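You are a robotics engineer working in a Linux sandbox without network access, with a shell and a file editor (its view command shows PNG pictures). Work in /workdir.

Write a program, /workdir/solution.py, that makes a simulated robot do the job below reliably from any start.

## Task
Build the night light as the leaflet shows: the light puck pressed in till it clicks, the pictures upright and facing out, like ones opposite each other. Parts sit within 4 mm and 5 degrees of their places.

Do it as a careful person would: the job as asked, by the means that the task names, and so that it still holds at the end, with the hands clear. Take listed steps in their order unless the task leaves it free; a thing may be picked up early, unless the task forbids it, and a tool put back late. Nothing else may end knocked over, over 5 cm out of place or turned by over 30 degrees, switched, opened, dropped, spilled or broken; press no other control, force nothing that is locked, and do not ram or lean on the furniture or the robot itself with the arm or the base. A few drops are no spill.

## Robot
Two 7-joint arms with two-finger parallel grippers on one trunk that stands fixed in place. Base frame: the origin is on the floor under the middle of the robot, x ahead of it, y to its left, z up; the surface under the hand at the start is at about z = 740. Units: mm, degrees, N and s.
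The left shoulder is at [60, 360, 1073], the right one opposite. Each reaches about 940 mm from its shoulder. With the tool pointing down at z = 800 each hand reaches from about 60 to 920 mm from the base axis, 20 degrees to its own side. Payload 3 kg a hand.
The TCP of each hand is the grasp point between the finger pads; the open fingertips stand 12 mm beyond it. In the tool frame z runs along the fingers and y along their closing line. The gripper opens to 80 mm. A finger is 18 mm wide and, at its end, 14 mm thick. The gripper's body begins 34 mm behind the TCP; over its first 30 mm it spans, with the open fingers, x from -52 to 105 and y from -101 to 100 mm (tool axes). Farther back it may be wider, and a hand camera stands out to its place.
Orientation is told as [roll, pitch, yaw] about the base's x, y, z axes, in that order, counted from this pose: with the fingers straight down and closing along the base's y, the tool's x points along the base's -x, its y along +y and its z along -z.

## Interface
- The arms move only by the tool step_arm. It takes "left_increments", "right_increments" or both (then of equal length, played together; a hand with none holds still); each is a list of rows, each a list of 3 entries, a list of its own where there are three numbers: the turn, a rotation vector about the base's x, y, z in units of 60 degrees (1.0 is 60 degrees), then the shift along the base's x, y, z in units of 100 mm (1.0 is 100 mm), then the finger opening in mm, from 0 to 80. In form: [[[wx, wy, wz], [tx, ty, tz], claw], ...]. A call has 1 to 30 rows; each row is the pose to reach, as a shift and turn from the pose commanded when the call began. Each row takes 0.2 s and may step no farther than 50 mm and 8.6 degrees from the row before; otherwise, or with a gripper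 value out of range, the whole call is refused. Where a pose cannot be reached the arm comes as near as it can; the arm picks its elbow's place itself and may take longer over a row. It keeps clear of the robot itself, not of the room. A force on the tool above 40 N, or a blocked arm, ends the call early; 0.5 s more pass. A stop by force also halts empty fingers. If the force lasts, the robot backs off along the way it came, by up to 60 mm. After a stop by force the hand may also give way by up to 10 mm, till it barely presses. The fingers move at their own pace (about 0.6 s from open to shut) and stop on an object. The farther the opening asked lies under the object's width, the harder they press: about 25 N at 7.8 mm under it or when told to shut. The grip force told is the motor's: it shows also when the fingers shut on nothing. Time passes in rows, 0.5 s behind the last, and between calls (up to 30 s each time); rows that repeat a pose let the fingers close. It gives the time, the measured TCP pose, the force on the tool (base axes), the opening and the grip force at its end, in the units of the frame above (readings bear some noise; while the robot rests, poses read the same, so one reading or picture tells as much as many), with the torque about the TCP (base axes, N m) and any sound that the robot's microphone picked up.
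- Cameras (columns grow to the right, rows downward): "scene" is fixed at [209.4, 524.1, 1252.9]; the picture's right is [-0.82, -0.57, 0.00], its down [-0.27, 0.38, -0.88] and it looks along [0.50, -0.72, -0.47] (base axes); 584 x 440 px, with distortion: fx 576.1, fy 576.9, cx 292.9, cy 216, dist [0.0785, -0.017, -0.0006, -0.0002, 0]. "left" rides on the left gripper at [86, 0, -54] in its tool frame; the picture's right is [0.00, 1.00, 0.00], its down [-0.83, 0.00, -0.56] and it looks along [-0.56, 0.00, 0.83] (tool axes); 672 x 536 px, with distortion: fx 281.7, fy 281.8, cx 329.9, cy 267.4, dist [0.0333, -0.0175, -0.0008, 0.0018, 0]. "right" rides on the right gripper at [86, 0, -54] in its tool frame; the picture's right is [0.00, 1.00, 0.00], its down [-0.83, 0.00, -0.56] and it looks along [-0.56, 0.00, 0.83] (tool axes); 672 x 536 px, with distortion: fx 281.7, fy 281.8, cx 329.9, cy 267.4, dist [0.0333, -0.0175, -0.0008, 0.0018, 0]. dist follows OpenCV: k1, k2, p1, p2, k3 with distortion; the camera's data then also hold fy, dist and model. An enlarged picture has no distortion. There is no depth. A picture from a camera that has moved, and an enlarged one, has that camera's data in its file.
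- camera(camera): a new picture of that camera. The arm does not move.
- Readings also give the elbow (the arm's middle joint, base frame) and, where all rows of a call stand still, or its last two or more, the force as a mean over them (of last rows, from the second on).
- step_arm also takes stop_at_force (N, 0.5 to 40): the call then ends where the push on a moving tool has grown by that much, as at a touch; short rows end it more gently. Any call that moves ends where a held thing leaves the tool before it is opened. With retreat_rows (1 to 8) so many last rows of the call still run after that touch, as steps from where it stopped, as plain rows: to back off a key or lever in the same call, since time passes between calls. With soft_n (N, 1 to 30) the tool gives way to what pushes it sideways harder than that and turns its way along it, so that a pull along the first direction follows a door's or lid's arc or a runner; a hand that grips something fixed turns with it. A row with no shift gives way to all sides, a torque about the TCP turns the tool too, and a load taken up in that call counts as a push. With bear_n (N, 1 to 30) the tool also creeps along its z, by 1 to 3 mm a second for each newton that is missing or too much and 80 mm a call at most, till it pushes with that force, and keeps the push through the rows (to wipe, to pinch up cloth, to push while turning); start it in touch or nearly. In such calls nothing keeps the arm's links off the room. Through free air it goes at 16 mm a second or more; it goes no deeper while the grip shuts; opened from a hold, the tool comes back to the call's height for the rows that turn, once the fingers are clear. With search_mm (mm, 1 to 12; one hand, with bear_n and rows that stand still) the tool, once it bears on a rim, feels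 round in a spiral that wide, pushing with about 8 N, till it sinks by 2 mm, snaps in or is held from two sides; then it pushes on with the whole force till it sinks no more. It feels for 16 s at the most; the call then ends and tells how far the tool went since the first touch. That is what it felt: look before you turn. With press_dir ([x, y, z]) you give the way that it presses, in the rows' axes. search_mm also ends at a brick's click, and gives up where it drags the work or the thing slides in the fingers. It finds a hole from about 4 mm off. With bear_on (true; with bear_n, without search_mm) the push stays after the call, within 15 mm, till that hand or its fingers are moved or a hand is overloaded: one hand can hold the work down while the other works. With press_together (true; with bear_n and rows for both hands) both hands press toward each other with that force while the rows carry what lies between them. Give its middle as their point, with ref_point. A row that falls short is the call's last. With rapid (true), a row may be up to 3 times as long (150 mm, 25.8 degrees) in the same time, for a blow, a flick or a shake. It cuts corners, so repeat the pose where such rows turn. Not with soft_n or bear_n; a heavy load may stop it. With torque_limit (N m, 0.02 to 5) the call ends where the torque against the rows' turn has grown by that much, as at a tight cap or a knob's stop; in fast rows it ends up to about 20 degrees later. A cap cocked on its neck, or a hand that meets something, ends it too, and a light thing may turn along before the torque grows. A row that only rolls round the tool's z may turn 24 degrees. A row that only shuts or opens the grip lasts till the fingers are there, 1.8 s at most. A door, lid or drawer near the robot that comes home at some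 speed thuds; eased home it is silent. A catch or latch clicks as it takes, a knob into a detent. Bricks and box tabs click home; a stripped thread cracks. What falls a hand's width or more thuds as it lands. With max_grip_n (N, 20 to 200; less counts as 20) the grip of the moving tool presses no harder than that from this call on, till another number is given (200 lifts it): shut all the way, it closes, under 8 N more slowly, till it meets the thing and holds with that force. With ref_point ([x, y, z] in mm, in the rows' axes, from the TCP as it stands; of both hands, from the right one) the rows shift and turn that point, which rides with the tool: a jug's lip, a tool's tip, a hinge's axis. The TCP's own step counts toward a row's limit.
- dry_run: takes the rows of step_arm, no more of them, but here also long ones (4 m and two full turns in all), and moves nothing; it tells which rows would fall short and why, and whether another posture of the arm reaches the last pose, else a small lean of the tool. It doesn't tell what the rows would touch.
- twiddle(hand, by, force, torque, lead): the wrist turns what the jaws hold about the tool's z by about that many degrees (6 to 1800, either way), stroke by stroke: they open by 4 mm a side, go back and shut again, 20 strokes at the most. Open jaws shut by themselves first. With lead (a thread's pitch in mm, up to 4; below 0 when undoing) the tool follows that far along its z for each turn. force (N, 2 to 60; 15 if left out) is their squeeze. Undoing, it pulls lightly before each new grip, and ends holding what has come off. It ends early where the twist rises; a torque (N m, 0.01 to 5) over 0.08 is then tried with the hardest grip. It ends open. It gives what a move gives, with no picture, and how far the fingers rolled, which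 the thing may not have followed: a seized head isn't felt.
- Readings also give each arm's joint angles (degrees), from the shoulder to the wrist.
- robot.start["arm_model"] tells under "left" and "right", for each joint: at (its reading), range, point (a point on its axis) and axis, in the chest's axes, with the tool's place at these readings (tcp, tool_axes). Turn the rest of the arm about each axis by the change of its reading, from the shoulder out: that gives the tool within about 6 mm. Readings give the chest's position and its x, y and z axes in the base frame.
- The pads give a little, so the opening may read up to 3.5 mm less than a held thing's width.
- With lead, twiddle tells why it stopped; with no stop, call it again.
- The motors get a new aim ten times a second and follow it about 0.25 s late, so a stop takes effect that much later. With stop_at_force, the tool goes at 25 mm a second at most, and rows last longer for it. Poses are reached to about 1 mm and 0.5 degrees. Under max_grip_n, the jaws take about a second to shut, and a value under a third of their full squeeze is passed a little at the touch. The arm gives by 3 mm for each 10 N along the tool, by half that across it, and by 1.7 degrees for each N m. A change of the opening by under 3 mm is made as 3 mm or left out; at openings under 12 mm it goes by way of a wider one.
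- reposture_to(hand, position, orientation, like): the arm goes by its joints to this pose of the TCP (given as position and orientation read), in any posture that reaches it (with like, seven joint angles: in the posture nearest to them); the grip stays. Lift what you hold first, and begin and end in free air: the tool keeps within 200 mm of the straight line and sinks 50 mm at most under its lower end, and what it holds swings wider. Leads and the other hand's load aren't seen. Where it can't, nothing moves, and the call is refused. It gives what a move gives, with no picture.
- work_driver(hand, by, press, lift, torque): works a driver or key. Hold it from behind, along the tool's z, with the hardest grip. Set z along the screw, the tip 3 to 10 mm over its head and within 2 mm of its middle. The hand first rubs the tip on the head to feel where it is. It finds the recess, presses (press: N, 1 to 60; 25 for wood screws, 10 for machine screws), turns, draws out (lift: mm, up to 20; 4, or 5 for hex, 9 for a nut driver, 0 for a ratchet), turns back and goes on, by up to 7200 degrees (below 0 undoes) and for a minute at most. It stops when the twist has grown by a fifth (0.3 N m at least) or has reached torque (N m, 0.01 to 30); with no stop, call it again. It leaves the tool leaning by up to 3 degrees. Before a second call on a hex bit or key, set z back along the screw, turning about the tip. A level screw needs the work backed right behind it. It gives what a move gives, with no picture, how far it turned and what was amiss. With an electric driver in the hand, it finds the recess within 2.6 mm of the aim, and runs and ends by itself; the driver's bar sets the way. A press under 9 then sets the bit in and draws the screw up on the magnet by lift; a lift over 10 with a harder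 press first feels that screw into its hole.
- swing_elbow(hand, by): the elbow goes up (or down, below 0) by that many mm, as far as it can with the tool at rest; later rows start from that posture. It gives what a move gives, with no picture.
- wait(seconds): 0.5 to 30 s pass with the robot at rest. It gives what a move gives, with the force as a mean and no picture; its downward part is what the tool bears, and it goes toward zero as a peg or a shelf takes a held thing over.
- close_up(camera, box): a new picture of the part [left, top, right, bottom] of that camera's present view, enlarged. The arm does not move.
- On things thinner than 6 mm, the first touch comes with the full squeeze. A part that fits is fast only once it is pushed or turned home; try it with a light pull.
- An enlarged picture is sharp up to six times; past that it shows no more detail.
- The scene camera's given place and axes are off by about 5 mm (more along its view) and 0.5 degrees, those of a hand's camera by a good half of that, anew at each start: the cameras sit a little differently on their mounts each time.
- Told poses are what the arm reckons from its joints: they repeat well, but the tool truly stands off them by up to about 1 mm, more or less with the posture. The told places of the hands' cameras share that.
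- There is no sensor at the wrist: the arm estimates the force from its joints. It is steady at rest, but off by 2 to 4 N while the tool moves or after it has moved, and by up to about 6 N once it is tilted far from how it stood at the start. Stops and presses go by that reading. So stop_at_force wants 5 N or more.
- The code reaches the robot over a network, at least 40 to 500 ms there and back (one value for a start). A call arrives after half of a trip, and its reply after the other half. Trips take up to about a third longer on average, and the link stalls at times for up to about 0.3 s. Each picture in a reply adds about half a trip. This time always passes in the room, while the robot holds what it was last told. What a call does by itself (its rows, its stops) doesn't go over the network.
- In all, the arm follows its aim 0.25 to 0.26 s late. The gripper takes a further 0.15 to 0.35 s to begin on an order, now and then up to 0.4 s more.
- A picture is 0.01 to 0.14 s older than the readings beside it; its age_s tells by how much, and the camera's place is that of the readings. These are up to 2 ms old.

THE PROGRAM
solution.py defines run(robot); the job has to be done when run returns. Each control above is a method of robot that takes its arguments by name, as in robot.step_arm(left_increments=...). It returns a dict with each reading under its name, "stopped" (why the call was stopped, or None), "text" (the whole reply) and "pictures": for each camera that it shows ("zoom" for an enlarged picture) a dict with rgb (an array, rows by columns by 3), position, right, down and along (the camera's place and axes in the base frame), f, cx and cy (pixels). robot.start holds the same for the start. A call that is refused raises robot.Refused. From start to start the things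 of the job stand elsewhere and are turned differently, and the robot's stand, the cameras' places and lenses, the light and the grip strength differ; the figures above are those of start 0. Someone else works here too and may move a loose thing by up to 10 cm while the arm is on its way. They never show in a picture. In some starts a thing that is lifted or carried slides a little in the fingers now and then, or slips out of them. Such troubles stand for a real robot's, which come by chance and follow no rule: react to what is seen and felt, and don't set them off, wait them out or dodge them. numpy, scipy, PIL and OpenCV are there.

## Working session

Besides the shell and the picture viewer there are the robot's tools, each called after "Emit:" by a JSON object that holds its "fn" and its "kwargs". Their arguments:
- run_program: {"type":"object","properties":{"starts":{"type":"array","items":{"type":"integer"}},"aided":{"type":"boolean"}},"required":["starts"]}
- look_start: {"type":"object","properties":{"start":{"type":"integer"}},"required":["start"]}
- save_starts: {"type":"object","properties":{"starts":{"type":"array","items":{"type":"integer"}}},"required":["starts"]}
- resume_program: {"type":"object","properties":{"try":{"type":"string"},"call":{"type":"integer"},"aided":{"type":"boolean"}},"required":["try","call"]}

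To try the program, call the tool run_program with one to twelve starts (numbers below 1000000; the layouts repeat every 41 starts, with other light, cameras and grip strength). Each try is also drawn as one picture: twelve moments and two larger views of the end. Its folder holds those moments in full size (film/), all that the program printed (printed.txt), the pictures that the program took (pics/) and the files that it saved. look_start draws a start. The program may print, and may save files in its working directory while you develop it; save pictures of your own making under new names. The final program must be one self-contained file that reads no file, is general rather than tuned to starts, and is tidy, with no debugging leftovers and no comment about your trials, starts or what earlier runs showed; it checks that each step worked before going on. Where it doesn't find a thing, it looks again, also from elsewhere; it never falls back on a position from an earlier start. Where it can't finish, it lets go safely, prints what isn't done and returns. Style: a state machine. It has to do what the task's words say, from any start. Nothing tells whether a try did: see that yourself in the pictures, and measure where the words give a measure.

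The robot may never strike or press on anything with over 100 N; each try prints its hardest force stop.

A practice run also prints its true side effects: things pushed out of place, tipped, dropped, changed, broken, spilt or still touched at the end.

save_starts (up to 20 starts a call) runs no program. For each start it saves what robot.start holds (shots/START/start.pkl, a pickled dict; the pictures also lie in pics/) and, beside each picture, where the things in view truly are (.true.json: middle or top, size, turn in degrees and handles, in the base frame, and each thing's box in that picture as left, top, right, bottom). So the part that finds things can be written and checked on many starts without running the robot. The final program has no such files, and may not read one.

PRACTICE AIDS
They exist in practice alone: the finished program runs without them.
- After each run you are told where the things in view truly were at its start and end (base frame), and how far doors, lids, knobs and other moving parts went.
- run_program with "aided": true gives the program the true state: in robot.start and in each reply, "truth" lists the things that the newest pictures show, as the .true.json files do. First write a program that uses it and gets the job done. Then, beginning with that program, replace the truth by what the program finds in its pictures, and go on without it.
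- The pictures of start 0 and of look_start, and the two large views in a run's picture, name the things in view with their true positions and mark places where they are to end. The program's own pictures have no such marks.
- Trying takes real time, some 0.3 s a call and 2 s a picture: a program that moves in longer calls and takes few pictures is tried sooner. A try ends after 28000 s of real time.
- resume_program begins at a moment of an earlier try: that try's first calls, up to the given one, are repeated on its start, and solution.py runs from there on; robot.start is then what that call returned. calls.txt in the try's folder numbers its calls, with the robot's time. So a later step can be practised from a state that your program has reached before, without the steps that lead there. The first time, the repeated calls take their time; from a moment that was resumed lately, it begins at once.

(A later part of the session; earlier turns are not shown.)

Emit:
{"fn": "run_program", "kwargs": {"starts": [7001,7012,7023,7034,7045,7056,7067,7078,7089,7100,7111,7122]}}

```text
start 7001: the program ran to its end; ended at 582 s after 377 calls; force stops 0; side effects: none; picture: runs/053_start7001/film.png
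truly, at the start (base frame, mm): lamp base middle [706.0, 32.0, 750.0], turned -116.0 degrees; yellow diffuser middle [599.0, 170.0, 772.0], turned -151.0 degrees; lamp post middle [690.0, 291.0, 794.0], turned -94.0 degrees; lamp post middle [687.0, 247.0, 794.0], turned -94.0 degrees; lamp post middle [683.0, 203.0, 794.0], turned -94.0 degrees; lamp post middle [680.0, 159.0, 794.0], turned -94.0 degrees; whale panel middle [700.0, -136.0, 785.0], turned -87.0 degrees; jellyfish panel middle [654.0, -138.0, 785.0], turned -87.0 degrees; jellyfish panel middle [562.0, -143.0, 785.0], turned -87.0 degrees; whale panel middle [608.0, -140.0, 785.0], turned -87.0 degrees; lamp roof middle [637.0, -257.0, 768.0], turned -87.0 degrees; light puck middle [570.0, 285.0, 761.0], turned -23.0 degrees; green lamp tray middle [634.0, -205.0, 751.0], turned -87.0 degrees; beige lamp tray middle [630.0, 229.0, 749.0], turned -94.0 degrees
truly, at the end (base frame, mm): lamp base middle [693.0, 20.0, 750.0], turned -139.0 degrees; yellow diffuser middle [693.0, 20.0, 800.0], turned -154.0 degrees; lamp post middle [697.0, 82.0, 796.0], turned -138.0 degrees; lamp post middle [631.0, 24.0, 796.0], turned -48.0 degrees; lamp post middle [755.0, 15.0, 796.0], turned -50.0 degrees; lamp post middle [689.0, -43.0, 796.0], turned -49.0 degrees; whale panel middle [727.0, 49.0, 801.0], turned 131.0 degrees; jellyfish panel middle [664.0, 52.0, 801.0], turned -139.0 degrees; jellyfish panel middle [722.0, -13.0, 801.0], turned 41.0 degrees; whale panel middle [661.0, -10.0, 801.0], turned -49.0 degrees; lamp roof middle [693.0, 20.0, 862.0], turned -139.0 degrees; light puck middle [693.0, 20.0, 771.0], turned -29.0 degrees; beige lamp tray middle [630.0, 228.0, 749.0], turned -94.0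 degrees; green lamp tray middle [634.0, -205.0, 751.0], turned -87.0 degrees
The night light is built.

start 7012: the program ran to its end; ended at 649 s after 384 calls; force stops 0; side effects: none; picture: runs/053_start7012/film.png
truly, at the start (base frame, mm): lamp base middle [741.0, -25.0, 750.0], turned -140.0 degrees; yellow diffuser middle [678.0, 180.0, 772.0], turned 11.0 degrees; lamp post middle [780.0, 293.0, 794.0], turned -93.0 degrees; lamp post middle [778.0, 249.0, 794.0], turned -93.0 degrees; lamp post middle [776.0, 206.0, 794.0], turned -93.0 degrees; lamp post middle [774.0, 162.0, 794.0], turned -93.0 degrees; whale panel middle [826.0, -207.0, 785.0], turned -97.0 degrees; jellyfish panel middle [780.0, -201.0, 785.0], turned -97.0 degrees; jellyfish panel middle [689.0, -190.0, 785.0], turned -97.0 degrees; whale panel middle [735.0, -196.0, 785.0], turned -97.0 degrees; lamp roof middle [743.0, -316.0, 768.0], turned -97.0 degrees; light puck middle [684.0, 272.0, 761.0], turned -93.0 degrees; green lamp tray middle [749.0, -264.0, 751.0], turned -97.0 degrees; beige lamp tray middle [722.0, 230.0, 749.0], turned -93.0 degrees
truly, at the end (base frame, mm): lamp base middle [677.0, -33.0, 750.0], turned -140.0 degrees; yellow diffuser middle [677.0, -34.0, 800.0], turned 7.0 degrees; lamp post middle [615.0, -28.0, 796.0], turned -140.0 degrees; lamp post middle [671.0, -95.0, 796.0], turned -50.0 degrees; lamp post middle [682.0, 28.0, 796.0], turned -50.0 degrees; lamp post middle [739.0, -38.0, 796.0], turned -51.0 degrees; whale panel middle [649.0, 0.0, 801.0], turned -140.0 degrees; jellyfish panel middle [643.0, -62.0, 801.0], turned -49.0 degrees; jellyfish panel middle [710.0, -6.0, 801.0], turned 130.0 degrees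; whale panel middle [705.0, -66.0, 801.0], turned 40.0 degrees; lamp roof middle [678.0, -34.0, 863.0], turned -140.0 degrees; light puck middle [677.0, -33.0, 771.0], turned -98.0 degrees
MAKE_ROOM: the base is not where it was
The night light is built.

start 7023: the program ran to its end; ended at 481 s after 385 calls; force stops 0; side effects: none; picture: runs/053_start7023/film.png
truly, at the start (base frame, mm): lamp base middle [680.0, -168.0, 750.0], turned 160.0 degrees; yellow diffuser middle [628.0, 40.0, 772.0], turned -19.0 degrees; lamp post middle [671.0, 146.0, 794.0], turned -83.0 degrees; lamp post middle [676.0, 103.0, 794.0], turned -83.0 degrees; lamp post middle [681.0, 59.0, 794.0], turned -83.0 degrees; lamp post middle [687.0, 15.0, 794.0], turned -83.0 degrees; whale panel middle [703.0, -330.0, 785.0], turned -89.0 degrees; jellyfish panel middle [657.0, -331.0, 785.0], turned -89.0 degrees; jellyfish panel middle [565.0, -332.0, 785.0], turned -89.0 degrees; whale panel middle [611.0, -331.0, 785.0], turned -89.0 degrees; lamp roof middle [636.0, -449.0, 768.0], turned -89.0 degrees; light puck middle [579.0, 109.0, 761.0], turned -83.0 degrees; beige lamp tray middle [624.0, 74.0, 749.0], turned -83.0 degrees; green lamp tray middle [635.0, -397.0, 751.0], turned -89.0 degrees
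truly, at the end (base frame, mm): lamp base middle [596.0, -130.0, 750.0], turned 161.0 degrees; yellow diffuser middle [596.0, -131.0, 800.0], turned 145.0 degrees; lamp post middle [568.0, -75.0, 796.0], turned -109.0 degrees; lamp post middle [540.0, -158.0, 796.0], turned -20.0 degrees; lamp post middle [652.0, -103.0, 796.0], turned -18.0 degrees; lamp post middle [623.0, -186.0, 796.0], turned -20.0 degrees; whale panel middle [610.0, -89.0, 801.0], turned 161.0 degrees; jellyfish panel middle [554.0, -117.0, 801.0], turned -109.0 degrees; jellyfish panel middle [637.0, -145.0, 801.0], turned 71.0 degrees; whale panel middle [582.0, -172.0, 801.0], turned -19.0 degrees; lamp roof middle [596.0, -130.0, 863.0], turned -109.0 degrees; light puck middle [596.0, -130.0, 771.0], turned -88.0 degrees; green lamp tray middle [633.0, -397.0, 751.0], turned -89.0 degrees
The night light is built.

start 7034: the program ran to its end; ended at 508 s after 387 calls; force stops 0; side effects: none; picture: runs/053_start7034/film.png
truly, at the start (base frame, mm): lamp base middle [689.0, -2.0, 750.0], turned -176.0 degrees; yellow diffuser middle [647.0, 201.0, 772.0], turned 9.0 degrees; lamp post middle [686.0, 246.0, 794.0], turned -90.0 degrees; lamp post middle [686.0, 202.0, 794.0], turned -90.0 degrees; lamp post middle [686.0, 158.0, 794.0], turned -90.0 degrees; lamp post middle [686.0, 114.0, 794.0], turned -90.0 degrees; whale panel middle [720.0, -242.0, 785.0], turned -101.0 degrees; jellyfish panel middle [675.0, -233.0, 785.0], turned -101.0 degrees; jellyfish panel middle [585.0, -215.0, 785.0], turned -101.0 degrees; whale panel middle [630.0, -224.0, 785.0], turned -101.0 degrees; lamp roof middle [630.0, -344.0, 768.0], turned -101.0 degrees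; light puck middle [591.0, 220.0, 761.0], turned -90.0 degrees; green lamp tray middle [640.0, -293.0, 751.0], turned -101.0 degrees; beige lamp tray middle [631.0, 180.0, 749.0], turned -90.0 degrees
truly, at the end (base frame, mm): lamp base middle [682.0, -13.0, 750.0], turned -159.0 degrees; yellow diffuser middle [682.0, -13.0, 800.0], turned 165.0 degrees; lamp post middle [625.0, 12.0, 796.0], turned -69.0 degrees; lamp post middle [656.0, -70.0, 796.0], turned 20.0 degrees; lamp post middle [707.0, 43.0, 796.0], turned 21.0 degrees; lamp post middle [738.0, -39.0, 796.0], turned 21.0 degrees; whale panel middle [667.0, 29.0, 801.0], turned -159.0 degrees; jellyfish panel middle [640.0, -29.0, 801.0], turned -69.0 degrees; jellyfish panel middle [723.0, 2.0, 801.0], turned 110.0 degrees; whale panel middle [697.0, -54.0, 801.0], turned 20.0 degrees; lamp roof middle [681.0, -12.0, 863.0], turned -160.0 degrees; light puck middle [682.0, -13.0, 771.0], turned -100.0 degrees; green lamp tray middle [639.0, -294.0, 751.0], turned -100.0 degrees; beige lamp tray middle [631.0, 180.0, 749.0], turned -90.0 degrees
The night light is built.

start 7045: the program ran to its end; ended at 489 s after 388 calls; force stops 0; side effects: none; picture: runs/053_start7045/film.png
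truly, at the start (base frame, mm): lamp base middle [704.0, -187.0, 750.0], turned -166.0 degrees; yellow diffuser middle [614.0, 29.0, 772.0], turned 159.0 degrees; lamp post middle [742.0, 142.0, 794.0], turned -94.0 degrees; lamp post middle [739.0, 98.0, 794.0], turned -94.0 degrees; lamp post middle [736.0, 54.0, 794.0], turned -94.0 degrees; lamp post middle [733.0, 10.0, 794.0], turned -94.0 degrees; whale panel middle [765.0, -342.0, 785.0], turned -83.0 degrees; jellyfish panel middle [720.0, -347.0, 785.0], turned -83.0 degrees; jellyfish panel middle [628.0, -359.0, 785.0], turned -83.0 degrees; whale panel middle [674.0, -353.0, 785.0], turned -83.0 degrees; lamp roof middle [712.0, -467.0, 768.0], turned -83.0 degrees; light puck middle [629.0, 122.0, 761.0], turned -117.0 degrees; beige lamp tray middle [683.0, 80.0, 749.0], turned -94.0 degrees
truly, at the end (base frame, mm): lamp base middle [613.0, -111.0, 750.0], turned -167.0 degrees; yellow diffuser middle [613.0, -110.0, 800.0], turned 157.0 degrees; lamp post middle [560.0, -77.0, 796.0], turned -77.0 degrees; lamp post middle [580.0, -163.0, 796.0], turned 13.0 degrees; lamp post middle [646.0, -58.0, 796.0], turned 13.0 degrees; lamp post middle [666.0, -144.0, 796.0], turned 13.0 degrees; whale panel middle [604.0, -68.0, 801.0], turned -167.0 degrees; jellyfish panel middle [570.0, -120.0, 801.0], turned -77.0 degrees; jellyfish panel middle [656.0, -101.0, 801.0], turned 103.0 degrees; whale panel middle [623.0, -153.0, 801.0], turned 13.0 degrees; lamp roof middle [613.0, -111.0, 862.0], turned -77.0 degrees; light puck middle [613.0, -111.0, 771.0], turned -120.0 degrees; green lamp tray middle [704.0, -416.0, 751.0], turned -83.0 degrees
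The night light is built.

start 7056: the program ran to its end; ended at 581 s after 408 calls; force stops 0; side effects: none; picture: runs/053_start7056/film.png
truly, at the start (base frame, mm): lamp base middle [755.0, -13.0, 750.0], turned -25.0 degrees; yellow diffuser middle [669.0, 172.0, 772.0], turned -6.0 degrees; lamp post middle [787.0, 297.0, 794.0], turned -93.0 degrees; lamp post middle [785.0, 254.0, 794.0], turned -93.0 degrees; lamp post middle [783.0, 210.0, 794.0], turned -93.0 degrees; lamp post middle [781.0, 166.0, 794.0], turned -93.0 degrees; whale panel middle [804.0, -208.0, 785.0], turned -108.0 degrees; jellyfish panel middle [760.0, -193.0, 785.0], turned -108.0 degrees; jellyfish panel middle [673.0, -164.0, 785.0], turned -108.0 degrees; whale panel middle [716.0, -179.0, 785.0], turned -108.0 degrees; lamp roof middle [701.0, -298.0, 768.0], turned -108.0 degrees; light puck middle [691.0, 276.0, 761.0], turned -93.0 degrees; green lamp tray middle [717.0, -249.0, 751.0], turned -108.0 degrees
truly, at the end (base frame, mm): lamp base middle [694.0, 23.0, 750.0], turned -51.0 degrees; yellow diffuser middle [695.0, 23.0, 800.0], turned -13.0 degrees; lamp post middle [701.0, 85.0, 796.0], turned -141.0 degrees; lamp post middle [632.0, 29.0, 796.0], turned -51.0 degrees; lamp post middle [756.0, 16.0, 796.0], turned -50.0 degrees; lamp post middle [687.0, -39.0, 796.0], turned -51.0 degrees; whale panel middle [728.0, 51.0, 801.0], turned 129.0 degrees; jellyfish panel middle [667.0, 57.0, 801.0], turned -141.0 degrees; jellyfish panel middle [721.0, -11.0, 801.0], turned 39.0 degrees; whale panel middle [659.0, -6.0, 801.0], turned -51.0 degrees; lamp roof middle [694.0, 23.0, 862.0], turned -141.0 degrees; light puck middle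 [694.0, 23.0, 771.0], turned -100.0 degrees
MAKE_ROOM: the base is not where it was
The night light is built.

start 7067: the program ran to its end; ended at 511 s after 390 calls; force stops 0; side effects: none; picture: runs/053_start7067/film.png
truly, at the start (base frame, mm): lamp base middle [726.0, -31.0, 750.0], turned 142.0 degrees; yellow diffuser middle [612.0, 159.0, 772.0], turned -143.0 degrees; lamp post middle [686.0, 246.0, 794.0], turned -90.0 degrees; lamp post middle [686.0, 202.0, 794.0], turned -90.0 degrees; lamp post middle [686.0, 158.0, 794.0], turned -90.0 degrees; lamp post middle [686.0, 114.0, 794.0], turned -90.0 degrees; whale panel middle [702.0, -231.0, 785.0], turned -107.0 degrees; jellyfish panel middle [658.0, -217.0, 785.0], turned -107.0 degrees; jellyfish panel middle [570.0, -190.0, 785.0], turned -107.0 degrees; whale panel middle [614.0, -204.0, 785.0], turned -107.0 degrees; lamp roof middle [602.0, -323.0, 768.0], turned -107.0 degrees; light puck middle [591.0, 220.0, 761.0], turned -90.0 degrees; green lamp tray middle [617.0, -273.0, 751.0], turned -107.0 degrees; beige lamp tray middle [631.0, 180.0, 749.0], turned -90.0 degrees
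truly, at the end (base frame, mm): lamp base middle [675.0, -20.0, 750.0], turned 129.0 degrees; yellow diffuser middle [675.0, -20.0, 800.0], turned -161.0 degrees; lamp post middle [681.0, 42.0, 796.0], turned -141.0 degrees; lamp post middle [613.0, -13.0, 796.0], turned -50.0 degrees; lamp post middle [737.0, -26.0, 796.0], turned -51.0 degrees; lamp post middle [668.0, -82.0, 796.0], turned -51.0 degrees; whale panel middle [709.0, 8.0, 801.0], turned 129.0 degrees; jellyfish panel middle [646.0, 15.0, 801.0], turned -141.0 degrees; jellyfish panel middle [703.0, -53.0, 801.0], turned 39.0 degrees; whale panel middle [641.0, -47.0, 801.0], turned -51.0 degrees; lamp roof middle [674.0, -19.0, 863.0], turned -140.0 degrees; light puck middle [675.0, -20.0, 771.0], turned -97.0 degrees; green lamp tray middle [616.0, -273.0, 751.0], turned -107.0 degrees; beige lamp tray middle [631.0, 180.0, 749.0], turned -90.0 degrees
MAKE_ROOM: the base is not where it was
The night light is built.

start 7078: the program ran to its end; ended at 1062 s after 582 calls; force stops 0; side effects: none; picture: runs/053_start7078/film.png
truly, at the start (base frame, mm): lamp base middle [682.0, -88.0, 750.0], turned -18.0 degrees; yellow diffuser middle [666.0, 57.0, 772.0], turned 85.0 degrees; lamp post middle [741.0, 192.0, 794.0], turned -88.0 degrees; lamp post middle [743.0, 148.0, 794.0], turned -88.0 degrees; lamp post middle [744.0, 104.0, 794.0], turned -88.0 degrees; lamp post middle [746.0, 60.0, 794.0], turned -88.0 degrees; whale panel middle [751.0, -262.0, 785.0], turned -84.0 degrees; jellyfish panel middle [705.0, -267.0, 785.0], turned -84.0 degrees; jellyfish panel middle [614.0, -277.0, 785.0], turned -84.0 degrees; whale panel middle [660.0, -272.0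, 785.0], turned -84.0 degrees; lamp roof middle [695.0, -387.0, 768.0], turned -84.0 degrees; light puck middle [647.0, 162.0, 761.0], turned -88.0 degrees; beige lamp tray middle [689.0, 124.0, 749.0], turned -88.0 degrees; green lamp tray middle [690.0, -335.0, 751.0], turned -84.0 degrees; night light leaflet middle [1003.0, -54.0, 873.0], turned -86.0 degrees
truly, at the end (base frame, mm): lamp base middle [652.0, -71.0, 750.0], turned -19.0 degrees; yellow diffuser middle [651.0, -71.0, 800.0], turned 81.0 degrees; lamp post middle [624.0, -15.0, 796.0], turned -108.0 degrees; lamp post middle [596.0, -99.0, 796.0], turned -18.0 degrees; lamp post middle [708.0, -43.0, 796.0], turned -19.0 degrees; lamp post middle [679.0, -127.0, 796.0], turned -18.0 degrees; whale panel middle [666.0, -29.0, 801.0], turned 161.0 degrees; jellyfish panel middle [610.0, -57.0, 801.0], turned -109.0 degrees; jellyfish panel middle [693.0, -85.0, 801.0], turned 72.0 degrees; whale panel middle [636.0, -189.0, 754.0], turned -127.0 degrees; lamp roof middle [694.0, -387.0, 768.0], turned -84.0 degrees; light puck middle [652.0, -71.0, 771.0], turned -94.0 degrees; green lamp tray middle [689.0, -336.0, 751.0], turned -84.0 degrees
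CARRY: the right hand lost its part
LOCATE: the right hand has no way to get at the panel
LOCATE: the right hand has no way to get at the panel
LOCATE: the right hand has no way to get at the panel
LOCATE: the right hand has no way to get at the panel
LOCATE: the right hand has no way to get at the panel
LOCATE: the right hand has no way to get at the panel
LOCATE: the right hand has no way to get at the panel
Not fitted: panel, roof

start 7089: the program ran to its end; ended at 427 s after 366 calls; force stops 0; side effects: none; picture: runs/053_start7089/film.png
truly, at the start (base frame, mm): lamp base middle [608.0, -66.0, 750.0], turned -61.0 degrees; yellow diffuser middle [624.0, 56.0, 772.0], turned -118.0 degrees; lamp post middle [686.0, 196.0, 794.0], turned -90.0 degrees; lamp post middle [686.0, 152.0, 794.0], turned -90.0 degrees; lamp post middle [686.0, 108.0, 794.0], turned -90.0 degrees; lamp post middle [686.0, 64.0, 794.0], turned -90.0 degrees; whale panel middle [705.0, -294.0, 785.0], turned -92.0 degrees; jellyfish panel middle [659.0, -292.0, 785.0], turned -92.0 degrees; jellyfish panel middle [567.0, -288.0, 785.0], turned -92.0 degrees; whale panel middle [613.0, -290.0, 785.0], turned -92.0 degrees; lamp roof middle [632.0, -409.0, 768.0], turned -92.0 degrees; light puck middle [584.0, 120.0, 761.0], turned -166.0 degrees; beige lamp tray middle [631.0, 130.0, 749.0], turned -90.0 degrees; green lamp tray middle [634.0, -357.0, 751.0], turned -92.0 degrees
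truly, at the end (base frame, mm): lamp base middle [608.0, -68.0, 750.0], turned -62.0 degrees; yellow diffuser middle [608.0, -68.0, 800.0], turned 165.0 degrees; lamp post middle [548.0, -50.0, 796.0], turned -152.0 degrees; lamp post middle [590.0, -127.0, 796.0], turned -62.0 degrees; lamp post middle [625.0, -8.0, 796.0], turned -60.0 degrees; lamp post middle [667.0, -86.0, 796.0], turned -61.0 degrees; whale panel middle [587.0, -29.0, 801.0], turned -152.0 degrees; jellyfish panel middle [569.0, -89.0, 801.0], turned -62.0 degrees; jellyfish panel middle [647.0, -48.0, 801.0], turned 119.0 degrees; whale panel middle [629.0, -107.0, 801.0], turned 28.0 degrees; lamp roof middle [608.0, -67.0, 862.0], turned -152.0 degrees; light puck middle [608.0, -68.0, 771.0], turned -167.0 degrees; green lamp tray middle [634.0, -357.0, 751.0], turned -92.0 degrees
The night light is built.

start 7100: the program ran to its end; ended at 589 s after 379 calls; force stops 0; side effects: none; picture: runs/053_start7100/film.png
truly, at the start (base frame, mm): lamp base middle [736.0, -30.0, 750.0], turned 47.0 degrees; yellow diffuser middle [698.0, 208.0, 772.0], turned 92.0 degrees; lamp post middle [736.0, 246.0, 794.0], turned -90.0 degrees; lamp post middle [736.0, 202.0, 794.0], turned -90.0 degrees; lamp post middle [736.0, 158.0, 794.0], turned -90.0 degrees; lamp post middle [736.0, 114.0, 794.0], turned -90.0 degrees; whale panel middle [771.0, -260.0, 785.0], turned -114.0 degrees; jellyfish panel middle [729.0, -241.0, 785.0], turned -114.0 degrees; jellyfish panel middle [645.0, -204.0, 785.0], turned -114.0 degrees; whale panel middle [687.0, -223.0, 785.0], turned -114.0 degrees; lamp roof middle [661.0, -340.0, 768.0], turned -114.0 degrees; light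 puck middle [621.0, 237.0, 761.0], turned 69.0 degrees; beige lamp tray middle [681.0, 180.0, 749.0], turned -90.0 degrees; green lamp tray middle [682.0, -292.0, 751.0], turned -114.0 degrees
truly, at the end (base frame, mm): lamp base middle [676.0, -32.0, 750.0], turned 36.0 degrees; yellow diffuser middle [676.0, -32.0, 800.0], turned -112.0 degrees; lamp post middle [686.0, 30.0, 796.0], turned -144.0 degrees; lamp post middle [615.0, -21.0, 796.0], turned -54.0 degrees; lamp post middle [737.0, -42.0, 796.0], turned -56.0 degrees; lamp post middle [666.0, -93.0, 796.0], turned -54.0 degrees; whale panel middle [712.0, -6.0, 801.0], turned 126.0 degrees; jellyfish panel middle [651.0, 5.0, 801.0], turned -144.0 degrees; jellyfish panel middle [702.0, -67.0, 801.0], turned 35.0 degrees; whale panel middle [640.0, -57.0, 801.0], turned -54.0 degrees; lamp roof middle [677.0, -32.0, 862.0], turned -144.0 degrees; light puck middle [676.0, -32.0, 771.0], turned 60.0 degrees; green lamp tray middle [681.0, -292.0, 751.0], turned -114.0 degrees
The night light is built.

start 7111: the program ran to its end; ended at 635 s after 390 calls; force stops 0; side effects: none; picture: runs/053_start7111/film.png
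truly, at the start (base frame, mm): lamp base middle [702.0, -125.0, 750.0], turned -88.0 degrees; yellow diffuser middle [582.0, 27.0, 772.0], turned -7.0 degrees; lamp post middle [676.0, 146.0, 794.0], turned -103.0 degrees; lamp post middle [666.0, 103.0, 794.0], turned -103.0 degrees; lamp post middle [656.0, 60.0, 794.0], turned -103.0 degrees; lamp post middle [646.0, 17.0, 794.0], turned -103.0 degrees; whale panel middle [713.0, -322.0, 785.0], turned -78.0 degrees; jellyfish panel middle [668.0, -331.0, 785.0], turned -78.0 degrees; jellyfish panel middle [578.0, -350.0, 785.0], turned -78.0 degrees; whale panel middle [623.0, -340.0, 785.0], turned -78.0 degrees; lamp roof middle [670.0, -451.0, 768.0], turned -78.0 degrees; light puck middle [568.0, 123.0, 761.0], turned 6.0 degrees; beige lamp tray middle [608.0, 94.0, 749.0], turned -103.0 degrees; green lamp tray middle [659.0, -400.0, 751.0], turned -78.0 degrees
truly, at the end (base frame, mm): lamp base middle [620.0, -96.0, 750.0], turned -91.0 degrees; yellow diffuser middle [621.0, -96.0, 800.0], turned -68.0 degrees; lamp post middle [577.0, -51.0, 796.0], turned -91.0 degrees; lamp post middle [576.0, -140.0, 796.0], turned -1.0 degrees; lamp post middle [665.0, -53.0, 796.0], turned 0.0 degrees; lamp post middle [664.0, -141.0, 796.0], turned -3.0 degrees; whale panel middle [621.0, -52.0, 801.0], turned 179.0 degrees; jellyfish panel middle [577.0, -96.0, 801.0], turned -91.0 degrees; whale panel middle [620.0, -140.0, 801.0], turned -1.0 degrees; lamp roof middle [621.0, -96.0, 862.0], turned -91.0 degrees; light puck middle [620.0, -96.0, 771.0], turned 5.0 degrees; green lamp tray middle [659.0, -400.0, 751.0], turned -78.0 degrees
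The night light is built.

start 7122: the program ran to its end; ended at 633 s after 378 calls; force stops 0; side effects: none; picture: runs/053_start7122/film.png
truly, at the start (base frame, mm): lamp base middle [721.0, 16.0, 750.0], turned 3.0 degrees; yellow diffuser middle [696.0, 171.0, 772.0], turned 8.0 degrees; lamp post middle [786.0, 296.0, 794.0], turned -90.0 degrees; lamp post middle [786.0, 252.0, 794.0], turned -90.0 degrees; lamp post middle [786.0, 208.0, 794.0], turned -90.0 degrees; lamp post middle [786.0, 164.0, 794.0], turned -90.0 degrees; whale panel middle [813.0, -166.0, 785.0], turned -100.0 degrees; jellyfish panel middle [767.0, -158.0, 785.0], turned -100.0 degrees; jellyfish panel middle [677.0, -143.0, 785.0], turned -100.0 degrees; whale panel middle [722.0, -151.0, 785.0], turned -100.0 degrees; lamp roof middle [725.0, -271.0, 768.0], turned -100.0 degrees; light puck middle [691.0, 270.0, 761.0], turned -90.0 degrees; green lamp tray middle [734.0, -220.0, 751.0], turned -100.0 degrees; beige lamp tray middle [731.0, 230.0, 749.0], turned -90.0 degrees
truly, at the end (base frame, mm): lamp base middle [699.0, 17.0, 750.0], turned 21.0 degrees; yellow diffuser middle [699.0, 17.0, 800.0], turned -1.0 degrees; lamp post middle [642.0, 43.0, 796.0], turned -69.0 degrees; lamp post middle [673.0, -40.0, 796.0], turned 21.0 degrees; lamp post middle [724.0, 74.0, 796.0], turned 21.0 degrees; lamp post middle [756.0, -8.0, 796.0], turned 20.0 degrees; whale panel middle [683.0, 58.0, 801.0], turned -159.0 degrees; jellyfish panel middle [658.0, 1.0, 801.0], turned -69.0 degrees; jellyfish panel middle [740.0, 33.0, 801.0], turned 111.0 degrees; whale panel middle [714.0, -24.0, 801.0], turned 21.0 degrees; lamp roof middle [698.0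, 18.0, 862.0], turned -159.0 degrees; light puck middle [699.0, 17.0, 771.0], turned -101.0 degrees
The night light is built.
```

View /workdir/runs/053_start7078/film.png

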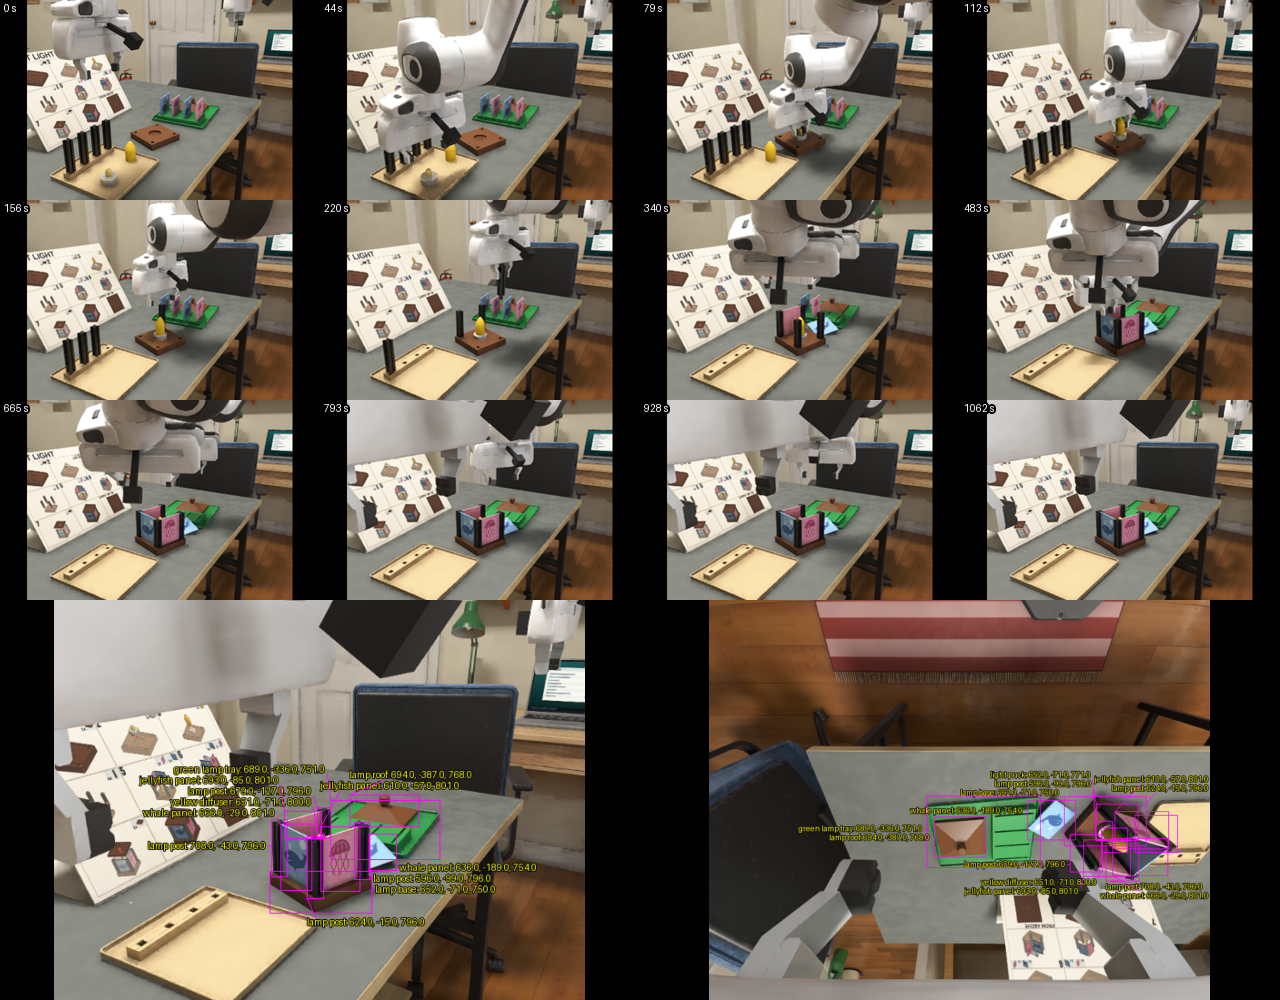

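```bash
cd /workdir; cat src/10_geometry.py src/20_shapes.py
```

```text
"""Builds the night light by its leaflet: puck, diffuser, four posts, four picture panels, roof.

The hands' cameras find the things by colour, then closely by fitting the edges of their shapes. Each part is
measured again in the fingers, lowered into its seat by feel and looked at afterwards. Job is the state machine;
after any trouble it surveys the table anew.
"""

import collections
import dataclasses
import enum
import functools
import itertools
import math

import cv2
import numpy as np
from scipy import ndimage
from scipy.spatial import ConvexHull
from scipy.spatial.transform import Rotation

# ---------------------------------------------------------------------------
# Poses (4 x 4 matrices; millimetres and degrees)
# ---------------------------------------------------------------------------

UP = np.array([0.0, 0.0, 1.0])


def pose(position=(0, 0, 0), turn=(0, 0, 0)):
    """The pose with this position and rotation vector."""
    matrix = np.eye(4)
    matrix[:3, :3] = Rotation.from_rotvec(np.array(turn, float), degrees=True).as_matrix()
    matrix[:3, 3] = position
    return matrix


def upright(position, yaw=0.0):
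    return pose(position, (0, 0, yaw))


def inverse(frame):
    return np.linalg.inv(frame)


def place(frame, points):
    return np.asarray(points, float) @ frame[:3, :3].T + frame[:3, 3]


def shifted(frame, shift):
    """The frame moved along the robot's axes."""
    moved = frame.copy()
    moved[:3, 3] += shift
    return moved


def lifted(frame, height):
    return shifted(frame, (0, 0, height))


def turned(frame, point, turn):
    """The frame turned about this point, which like the turn is given in the robot's axes."""
    return pose(point, turn) @ shifted(frame, -point)


def turn_between(start, end):
    return Rotation.from_matrix(end[:3, :3] @ start[:3, :3].T).as_rotvec(degrees=True)


def distance(one, other):
    return float(np.linalg.norm(one[:3, 3] - other[:3, 3]))


def angle(one, other):
    return float(np.linalg.norm(turn_between(one, other)))


def between(start, end, share):
    frame = pose(turn=share * turn_between(start, end)) @ start
    frame[:3, 3] = start[:3, 3] + share * (end[:3, 3] - start[:3, 3])
    return frame


def bearing(vector):
    return math.degrees(math.atan2(vector[1], vector[0]))


def yaw_of(frame):
    return bearing(frame[:3, 0])


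def wrap(degrees, period=360.0):
    return (degrees + period / 2) % period - period / 2


def unit(vectors):
    return vectors / np.maximum(np.linalg.norm(vectors, axis=-1, keepdims=True), 1e-9)


FINGERS_DOWN = pose(turn=(0, 180, 0))


def tool_pose(position, yaw=0.0, pitch=0.0):
    """Fingers down. At yaw 0 the camera is on the robot's side; pitch above 0 raises it."""
    return upright(position, yaw) @ pose(turn=(0, pitch, 0)) @ FINGERS_DOWN


def tool_yaw(tool):
    return wrap(bearing(tool[:3, 1]) - 90)


def slant_of(tool, axis=UP):
    return math.degrees(math.acos(np.clip(-tool[:3, 2] @ axis, -1, 1)))

# ---------------------------------------------------------------------------
# Shapes: unions of convex solids, for fitting to pictures and for clearance
# ---------------------------------------------------------------------------

def box(x, y, z):
    """Corners of a box; each argument is a range, or a half width about zero."""
    spans = [span if np.ndim(span) else (-span, span) for span in (x, y, z)]
    return np.array(list(itertools.product(*spans)), float)


def ring(radius, z, count=36):
    turns = np.arange(count) * 2 * np.pi / count
    return np.column_stack([radius * np.cos(turns), radius * np.sin(turns), np.full(count, z)])


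def lathe(*profile):
    return np.vstack([ring(radius, z) for radius, z in profile])


def square(x, y, half, z):
    return np.array([(x + i * half, y + j * half, z) for i, j in ((1, 1), (-1, 1), (-1, -1), (1, -1))])


def rims(*loops):
    """Marks round openings in a top face."""
    return [(a, b, UP) for loop in loops for a, b in zip(loop, np.roll(loop, 1, axis=0))]


def grooves(half, length):
    """Marks along a groove in each side of a square bar."""
    mouths = [np.array([(half, y, 0), (half, y, length), (1, 0, 0)]) for y in (-2, 2)]
    return [place(upright((0, 0, 0), yaw), mouth) for yaw in range(0, 360, 90) for mouth in mouths]


class Shape:
    """Convex solids given by their corners, and marks: lines on their faces, each as two ends and a normal."""

    def __init__(self, *solids, marks=(), colour=None, pitch=1.5):
        self.colour = colour
        self.solids = solids
        self.corners = np.vstack(solids)
        self.middle = (self.corners.min(axis=0) + self.corners.max(axis=0)) / 2
        self.planes = []
        lines = []
        for corners in solids:
            hull = ConvexHull(corners)
            self.planes.append(np.unique(hull.equations.round(5), axis=0))
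            normals = hull.equations[:, :3]
            for face, k in itertools.product(range(len(normals)), range(3)):
                other = hull.neighbors[face, k]
                if face < other and normals[face] @ normals[other] < 0.99999:
                    ends = corners[np.delete(hull.simplices[face], k)]
                    lines.append((*ends, normals[face], normals[other], normals[face] @ normals[other] < 0.8))
        lines += [(a, b, normal, normal, True) for a, b, normal in marks]
        samples = []
        for a, b, first, second, sharp in lines:
            count = max(1, int(np.linalg.norm(b - a) / pitch))
            samples += [(a + (b - a) * (k + 0.5) / count, unit(b - a), first, second, sharp) for k in range(count)]
        self.points, self.along, self.first, self.second, self.sharp = map(np.array, zip(*samples))
        self.skin = self.points[np.unique((self.points / 5).round(), axis=0, return_index=True)[1]]

    def hides(self, eye, points, margin):
        """Which points the shape, grown by the margin, hides from the eye (all in its own frame)."""
        hidden = np.zeros(len(points), bool)
        for planes in self.planes:
            outside = planes[:, :3] @ eye + planes[:, 3] - margin
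            rate = (points - eye) @ planes[:, :3].T
            rate[np.abs(rate) < 1e-9] = 1e-9
            crossing = -outside / rate
            enter = np.where(rate < 0, crossing, 0).max(axis=1)
            leave = np.where(rate > 0, crossing, 1).min(axis=1)
            hidden |= np.maximum(enter, 0) < np.minimum(leave, 1)
        return hidden

    def gap(self, points):
        """How far the points (in its own frame) stay outside the shape, at the least."""
        return min((points @ planes[:, :3].T + planes[:, 3]).max(axis=1).min() for planes in self.planes)


def tray(half_x, half_y, rack):
    walls = [box(side * np.array([half_x - 5, half_x]), half_y, (0, TRAY_RIM)) for side in (1, -1)]
    walls += [box(half_x, side * np.array([half_y - 5, half_y]), (0, TRAY_RIM)) for side in (1, -1)]
    return Shape(rack, *walls, pitch=5.0)


TABLE_Z = 740.0
TRAY_FLOOR, TRAY_RIM, POST_RACK_TOP = 4.0, 12.0, 18.0
BASE_TOP, RECESS_DEPTH, HOLE_OFFSET = 20.0, 6.0, 44.0
POST_LENGTH, TENON_LENGTH = 85.0, 13.0
PANEL_HEIGHT = 83.0
PUCK_TOP = 18.0
HOLES = HOLE_OFFSET * np.array([(1, -1), (1, 1), (-1, -1), (-1, 1)])

# A part's frame is at the middle of its foot, z up; a post's foot is its shoulder.
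# A panel's picture looks along its -x. A tray's x points away from the robot.
BASE = Shape(box(56, 56, (0, BASE_TOP)), colour="brown", pitch=1.2,
             marks=rims(ring(20.6, BASE_TOP, 72), *[square(x, y, 4.6, BASE_TOP) for x, y in HOLES]))
PUCK = Shape(lathe((19, 0), (20, 1), (20, 17), (19, PUCK_TOP)), lathe((6.5, 10), (6.5, 31), (4.5, 34)), colour="white")
DIFFUSER = Shape(lathe((14, 0), (14, 28)), lathe((13.5, 14), (15, 28), (12, 40), (5, 52), (0.3, 56)), colour="yellow")
POST = Shape(np.vstack([box(8, 8, (0, POST_LENGTH - 1.5)), square(0, 0, 7, POST_LENGTH)]),
             np.vstack([box(4, 4, (1.5 - TENON_LENGTH, 5)), square(0, 0, 3, -TENON_LENGTH)]),
             marks=grooves(8, POST_LENGTH - 1.5), colour="black", pitch=1.0)
PANEL = Shape(box(1.5, 39, (0, PANEL_HEIGHT)), colour="pastel", pitch=1.0)
ROOF = Shape(np.vstack([box(56.5, 56.5, (0, 10)), square(0, 0, 12, 27)]),
             lathe((7, 32), (10.5, 35), (10.5, 47.5), (8, 49)), colour="brown")
BEIGE_TRAY = tray(100, 95, box((43, 67), 81, (0, POST_RACK_TOP)))
GREEN_TRAY = tray(100, 120, box(80, (19, 113), (0, 22)))


def posts_at(*spots):
    return Shape(*[POST.solids[0] + (x, y, 0) for x, y in spots], colour="black", pitch=1.0)


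GATE = posts_at((0, HOLE_OFFSET), (0, -HOLE_OFFSET))
CORNER_POSTS = posts_at(*HOLES)

POST_SLOTS = [upright((55, y, POST_RACK_TOP)) for y in (-66, -22, 22, 66)]
PANEL_SLOTS = [upright((x, 66, TRAY_FLOOR)) for x in (-69, -23, 23, 69)]


@functools.lru_cache(maxsize=None)
def gripper_shape(opening):
    """The gripper's body and fingers, in the tool frame."""
    solids = [box(21, 101, (-105, -34))]
    for side in (1, -1):
        inner = opening / 2
        solids.append(box(9, side * (inner + np.array([0, 14.3])), (-5.5, 12)))
        solids.append(np.vstack([box(9, side * (inner + np.array([8, 15.5])), (-6, -5.5)),
                                 box(11, side * (inner + np.array([10.5, 27])), (-34, -22))]))
    return Shape(*solids, pitch=6.0)


@functools.lru_cache(maxsize=None)
def finger_pads(opening):
    pads = [np.vstack([box(half, side * (opening / 2 + np.array([0, 9.5])), (-5.2, tip))
                       for half, tip in ((8.7, 9), (7.7, 11), (5.7, 12))]) for side in (1, -1)]
    return Shape(*pads, colour="black", pitch=0.7)


CAMERA_AND_WRIST = Shape(box((68, 105), 14, (-72, -35)), box((-55, -20), 26, (-95, -50)), box(46, 46, (-220, -105)),
                         np.vstack([box((70, 75), 7, (-68, -56)), box((20, 25), 7, (-100, -84))]), pitch=6.0)
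```

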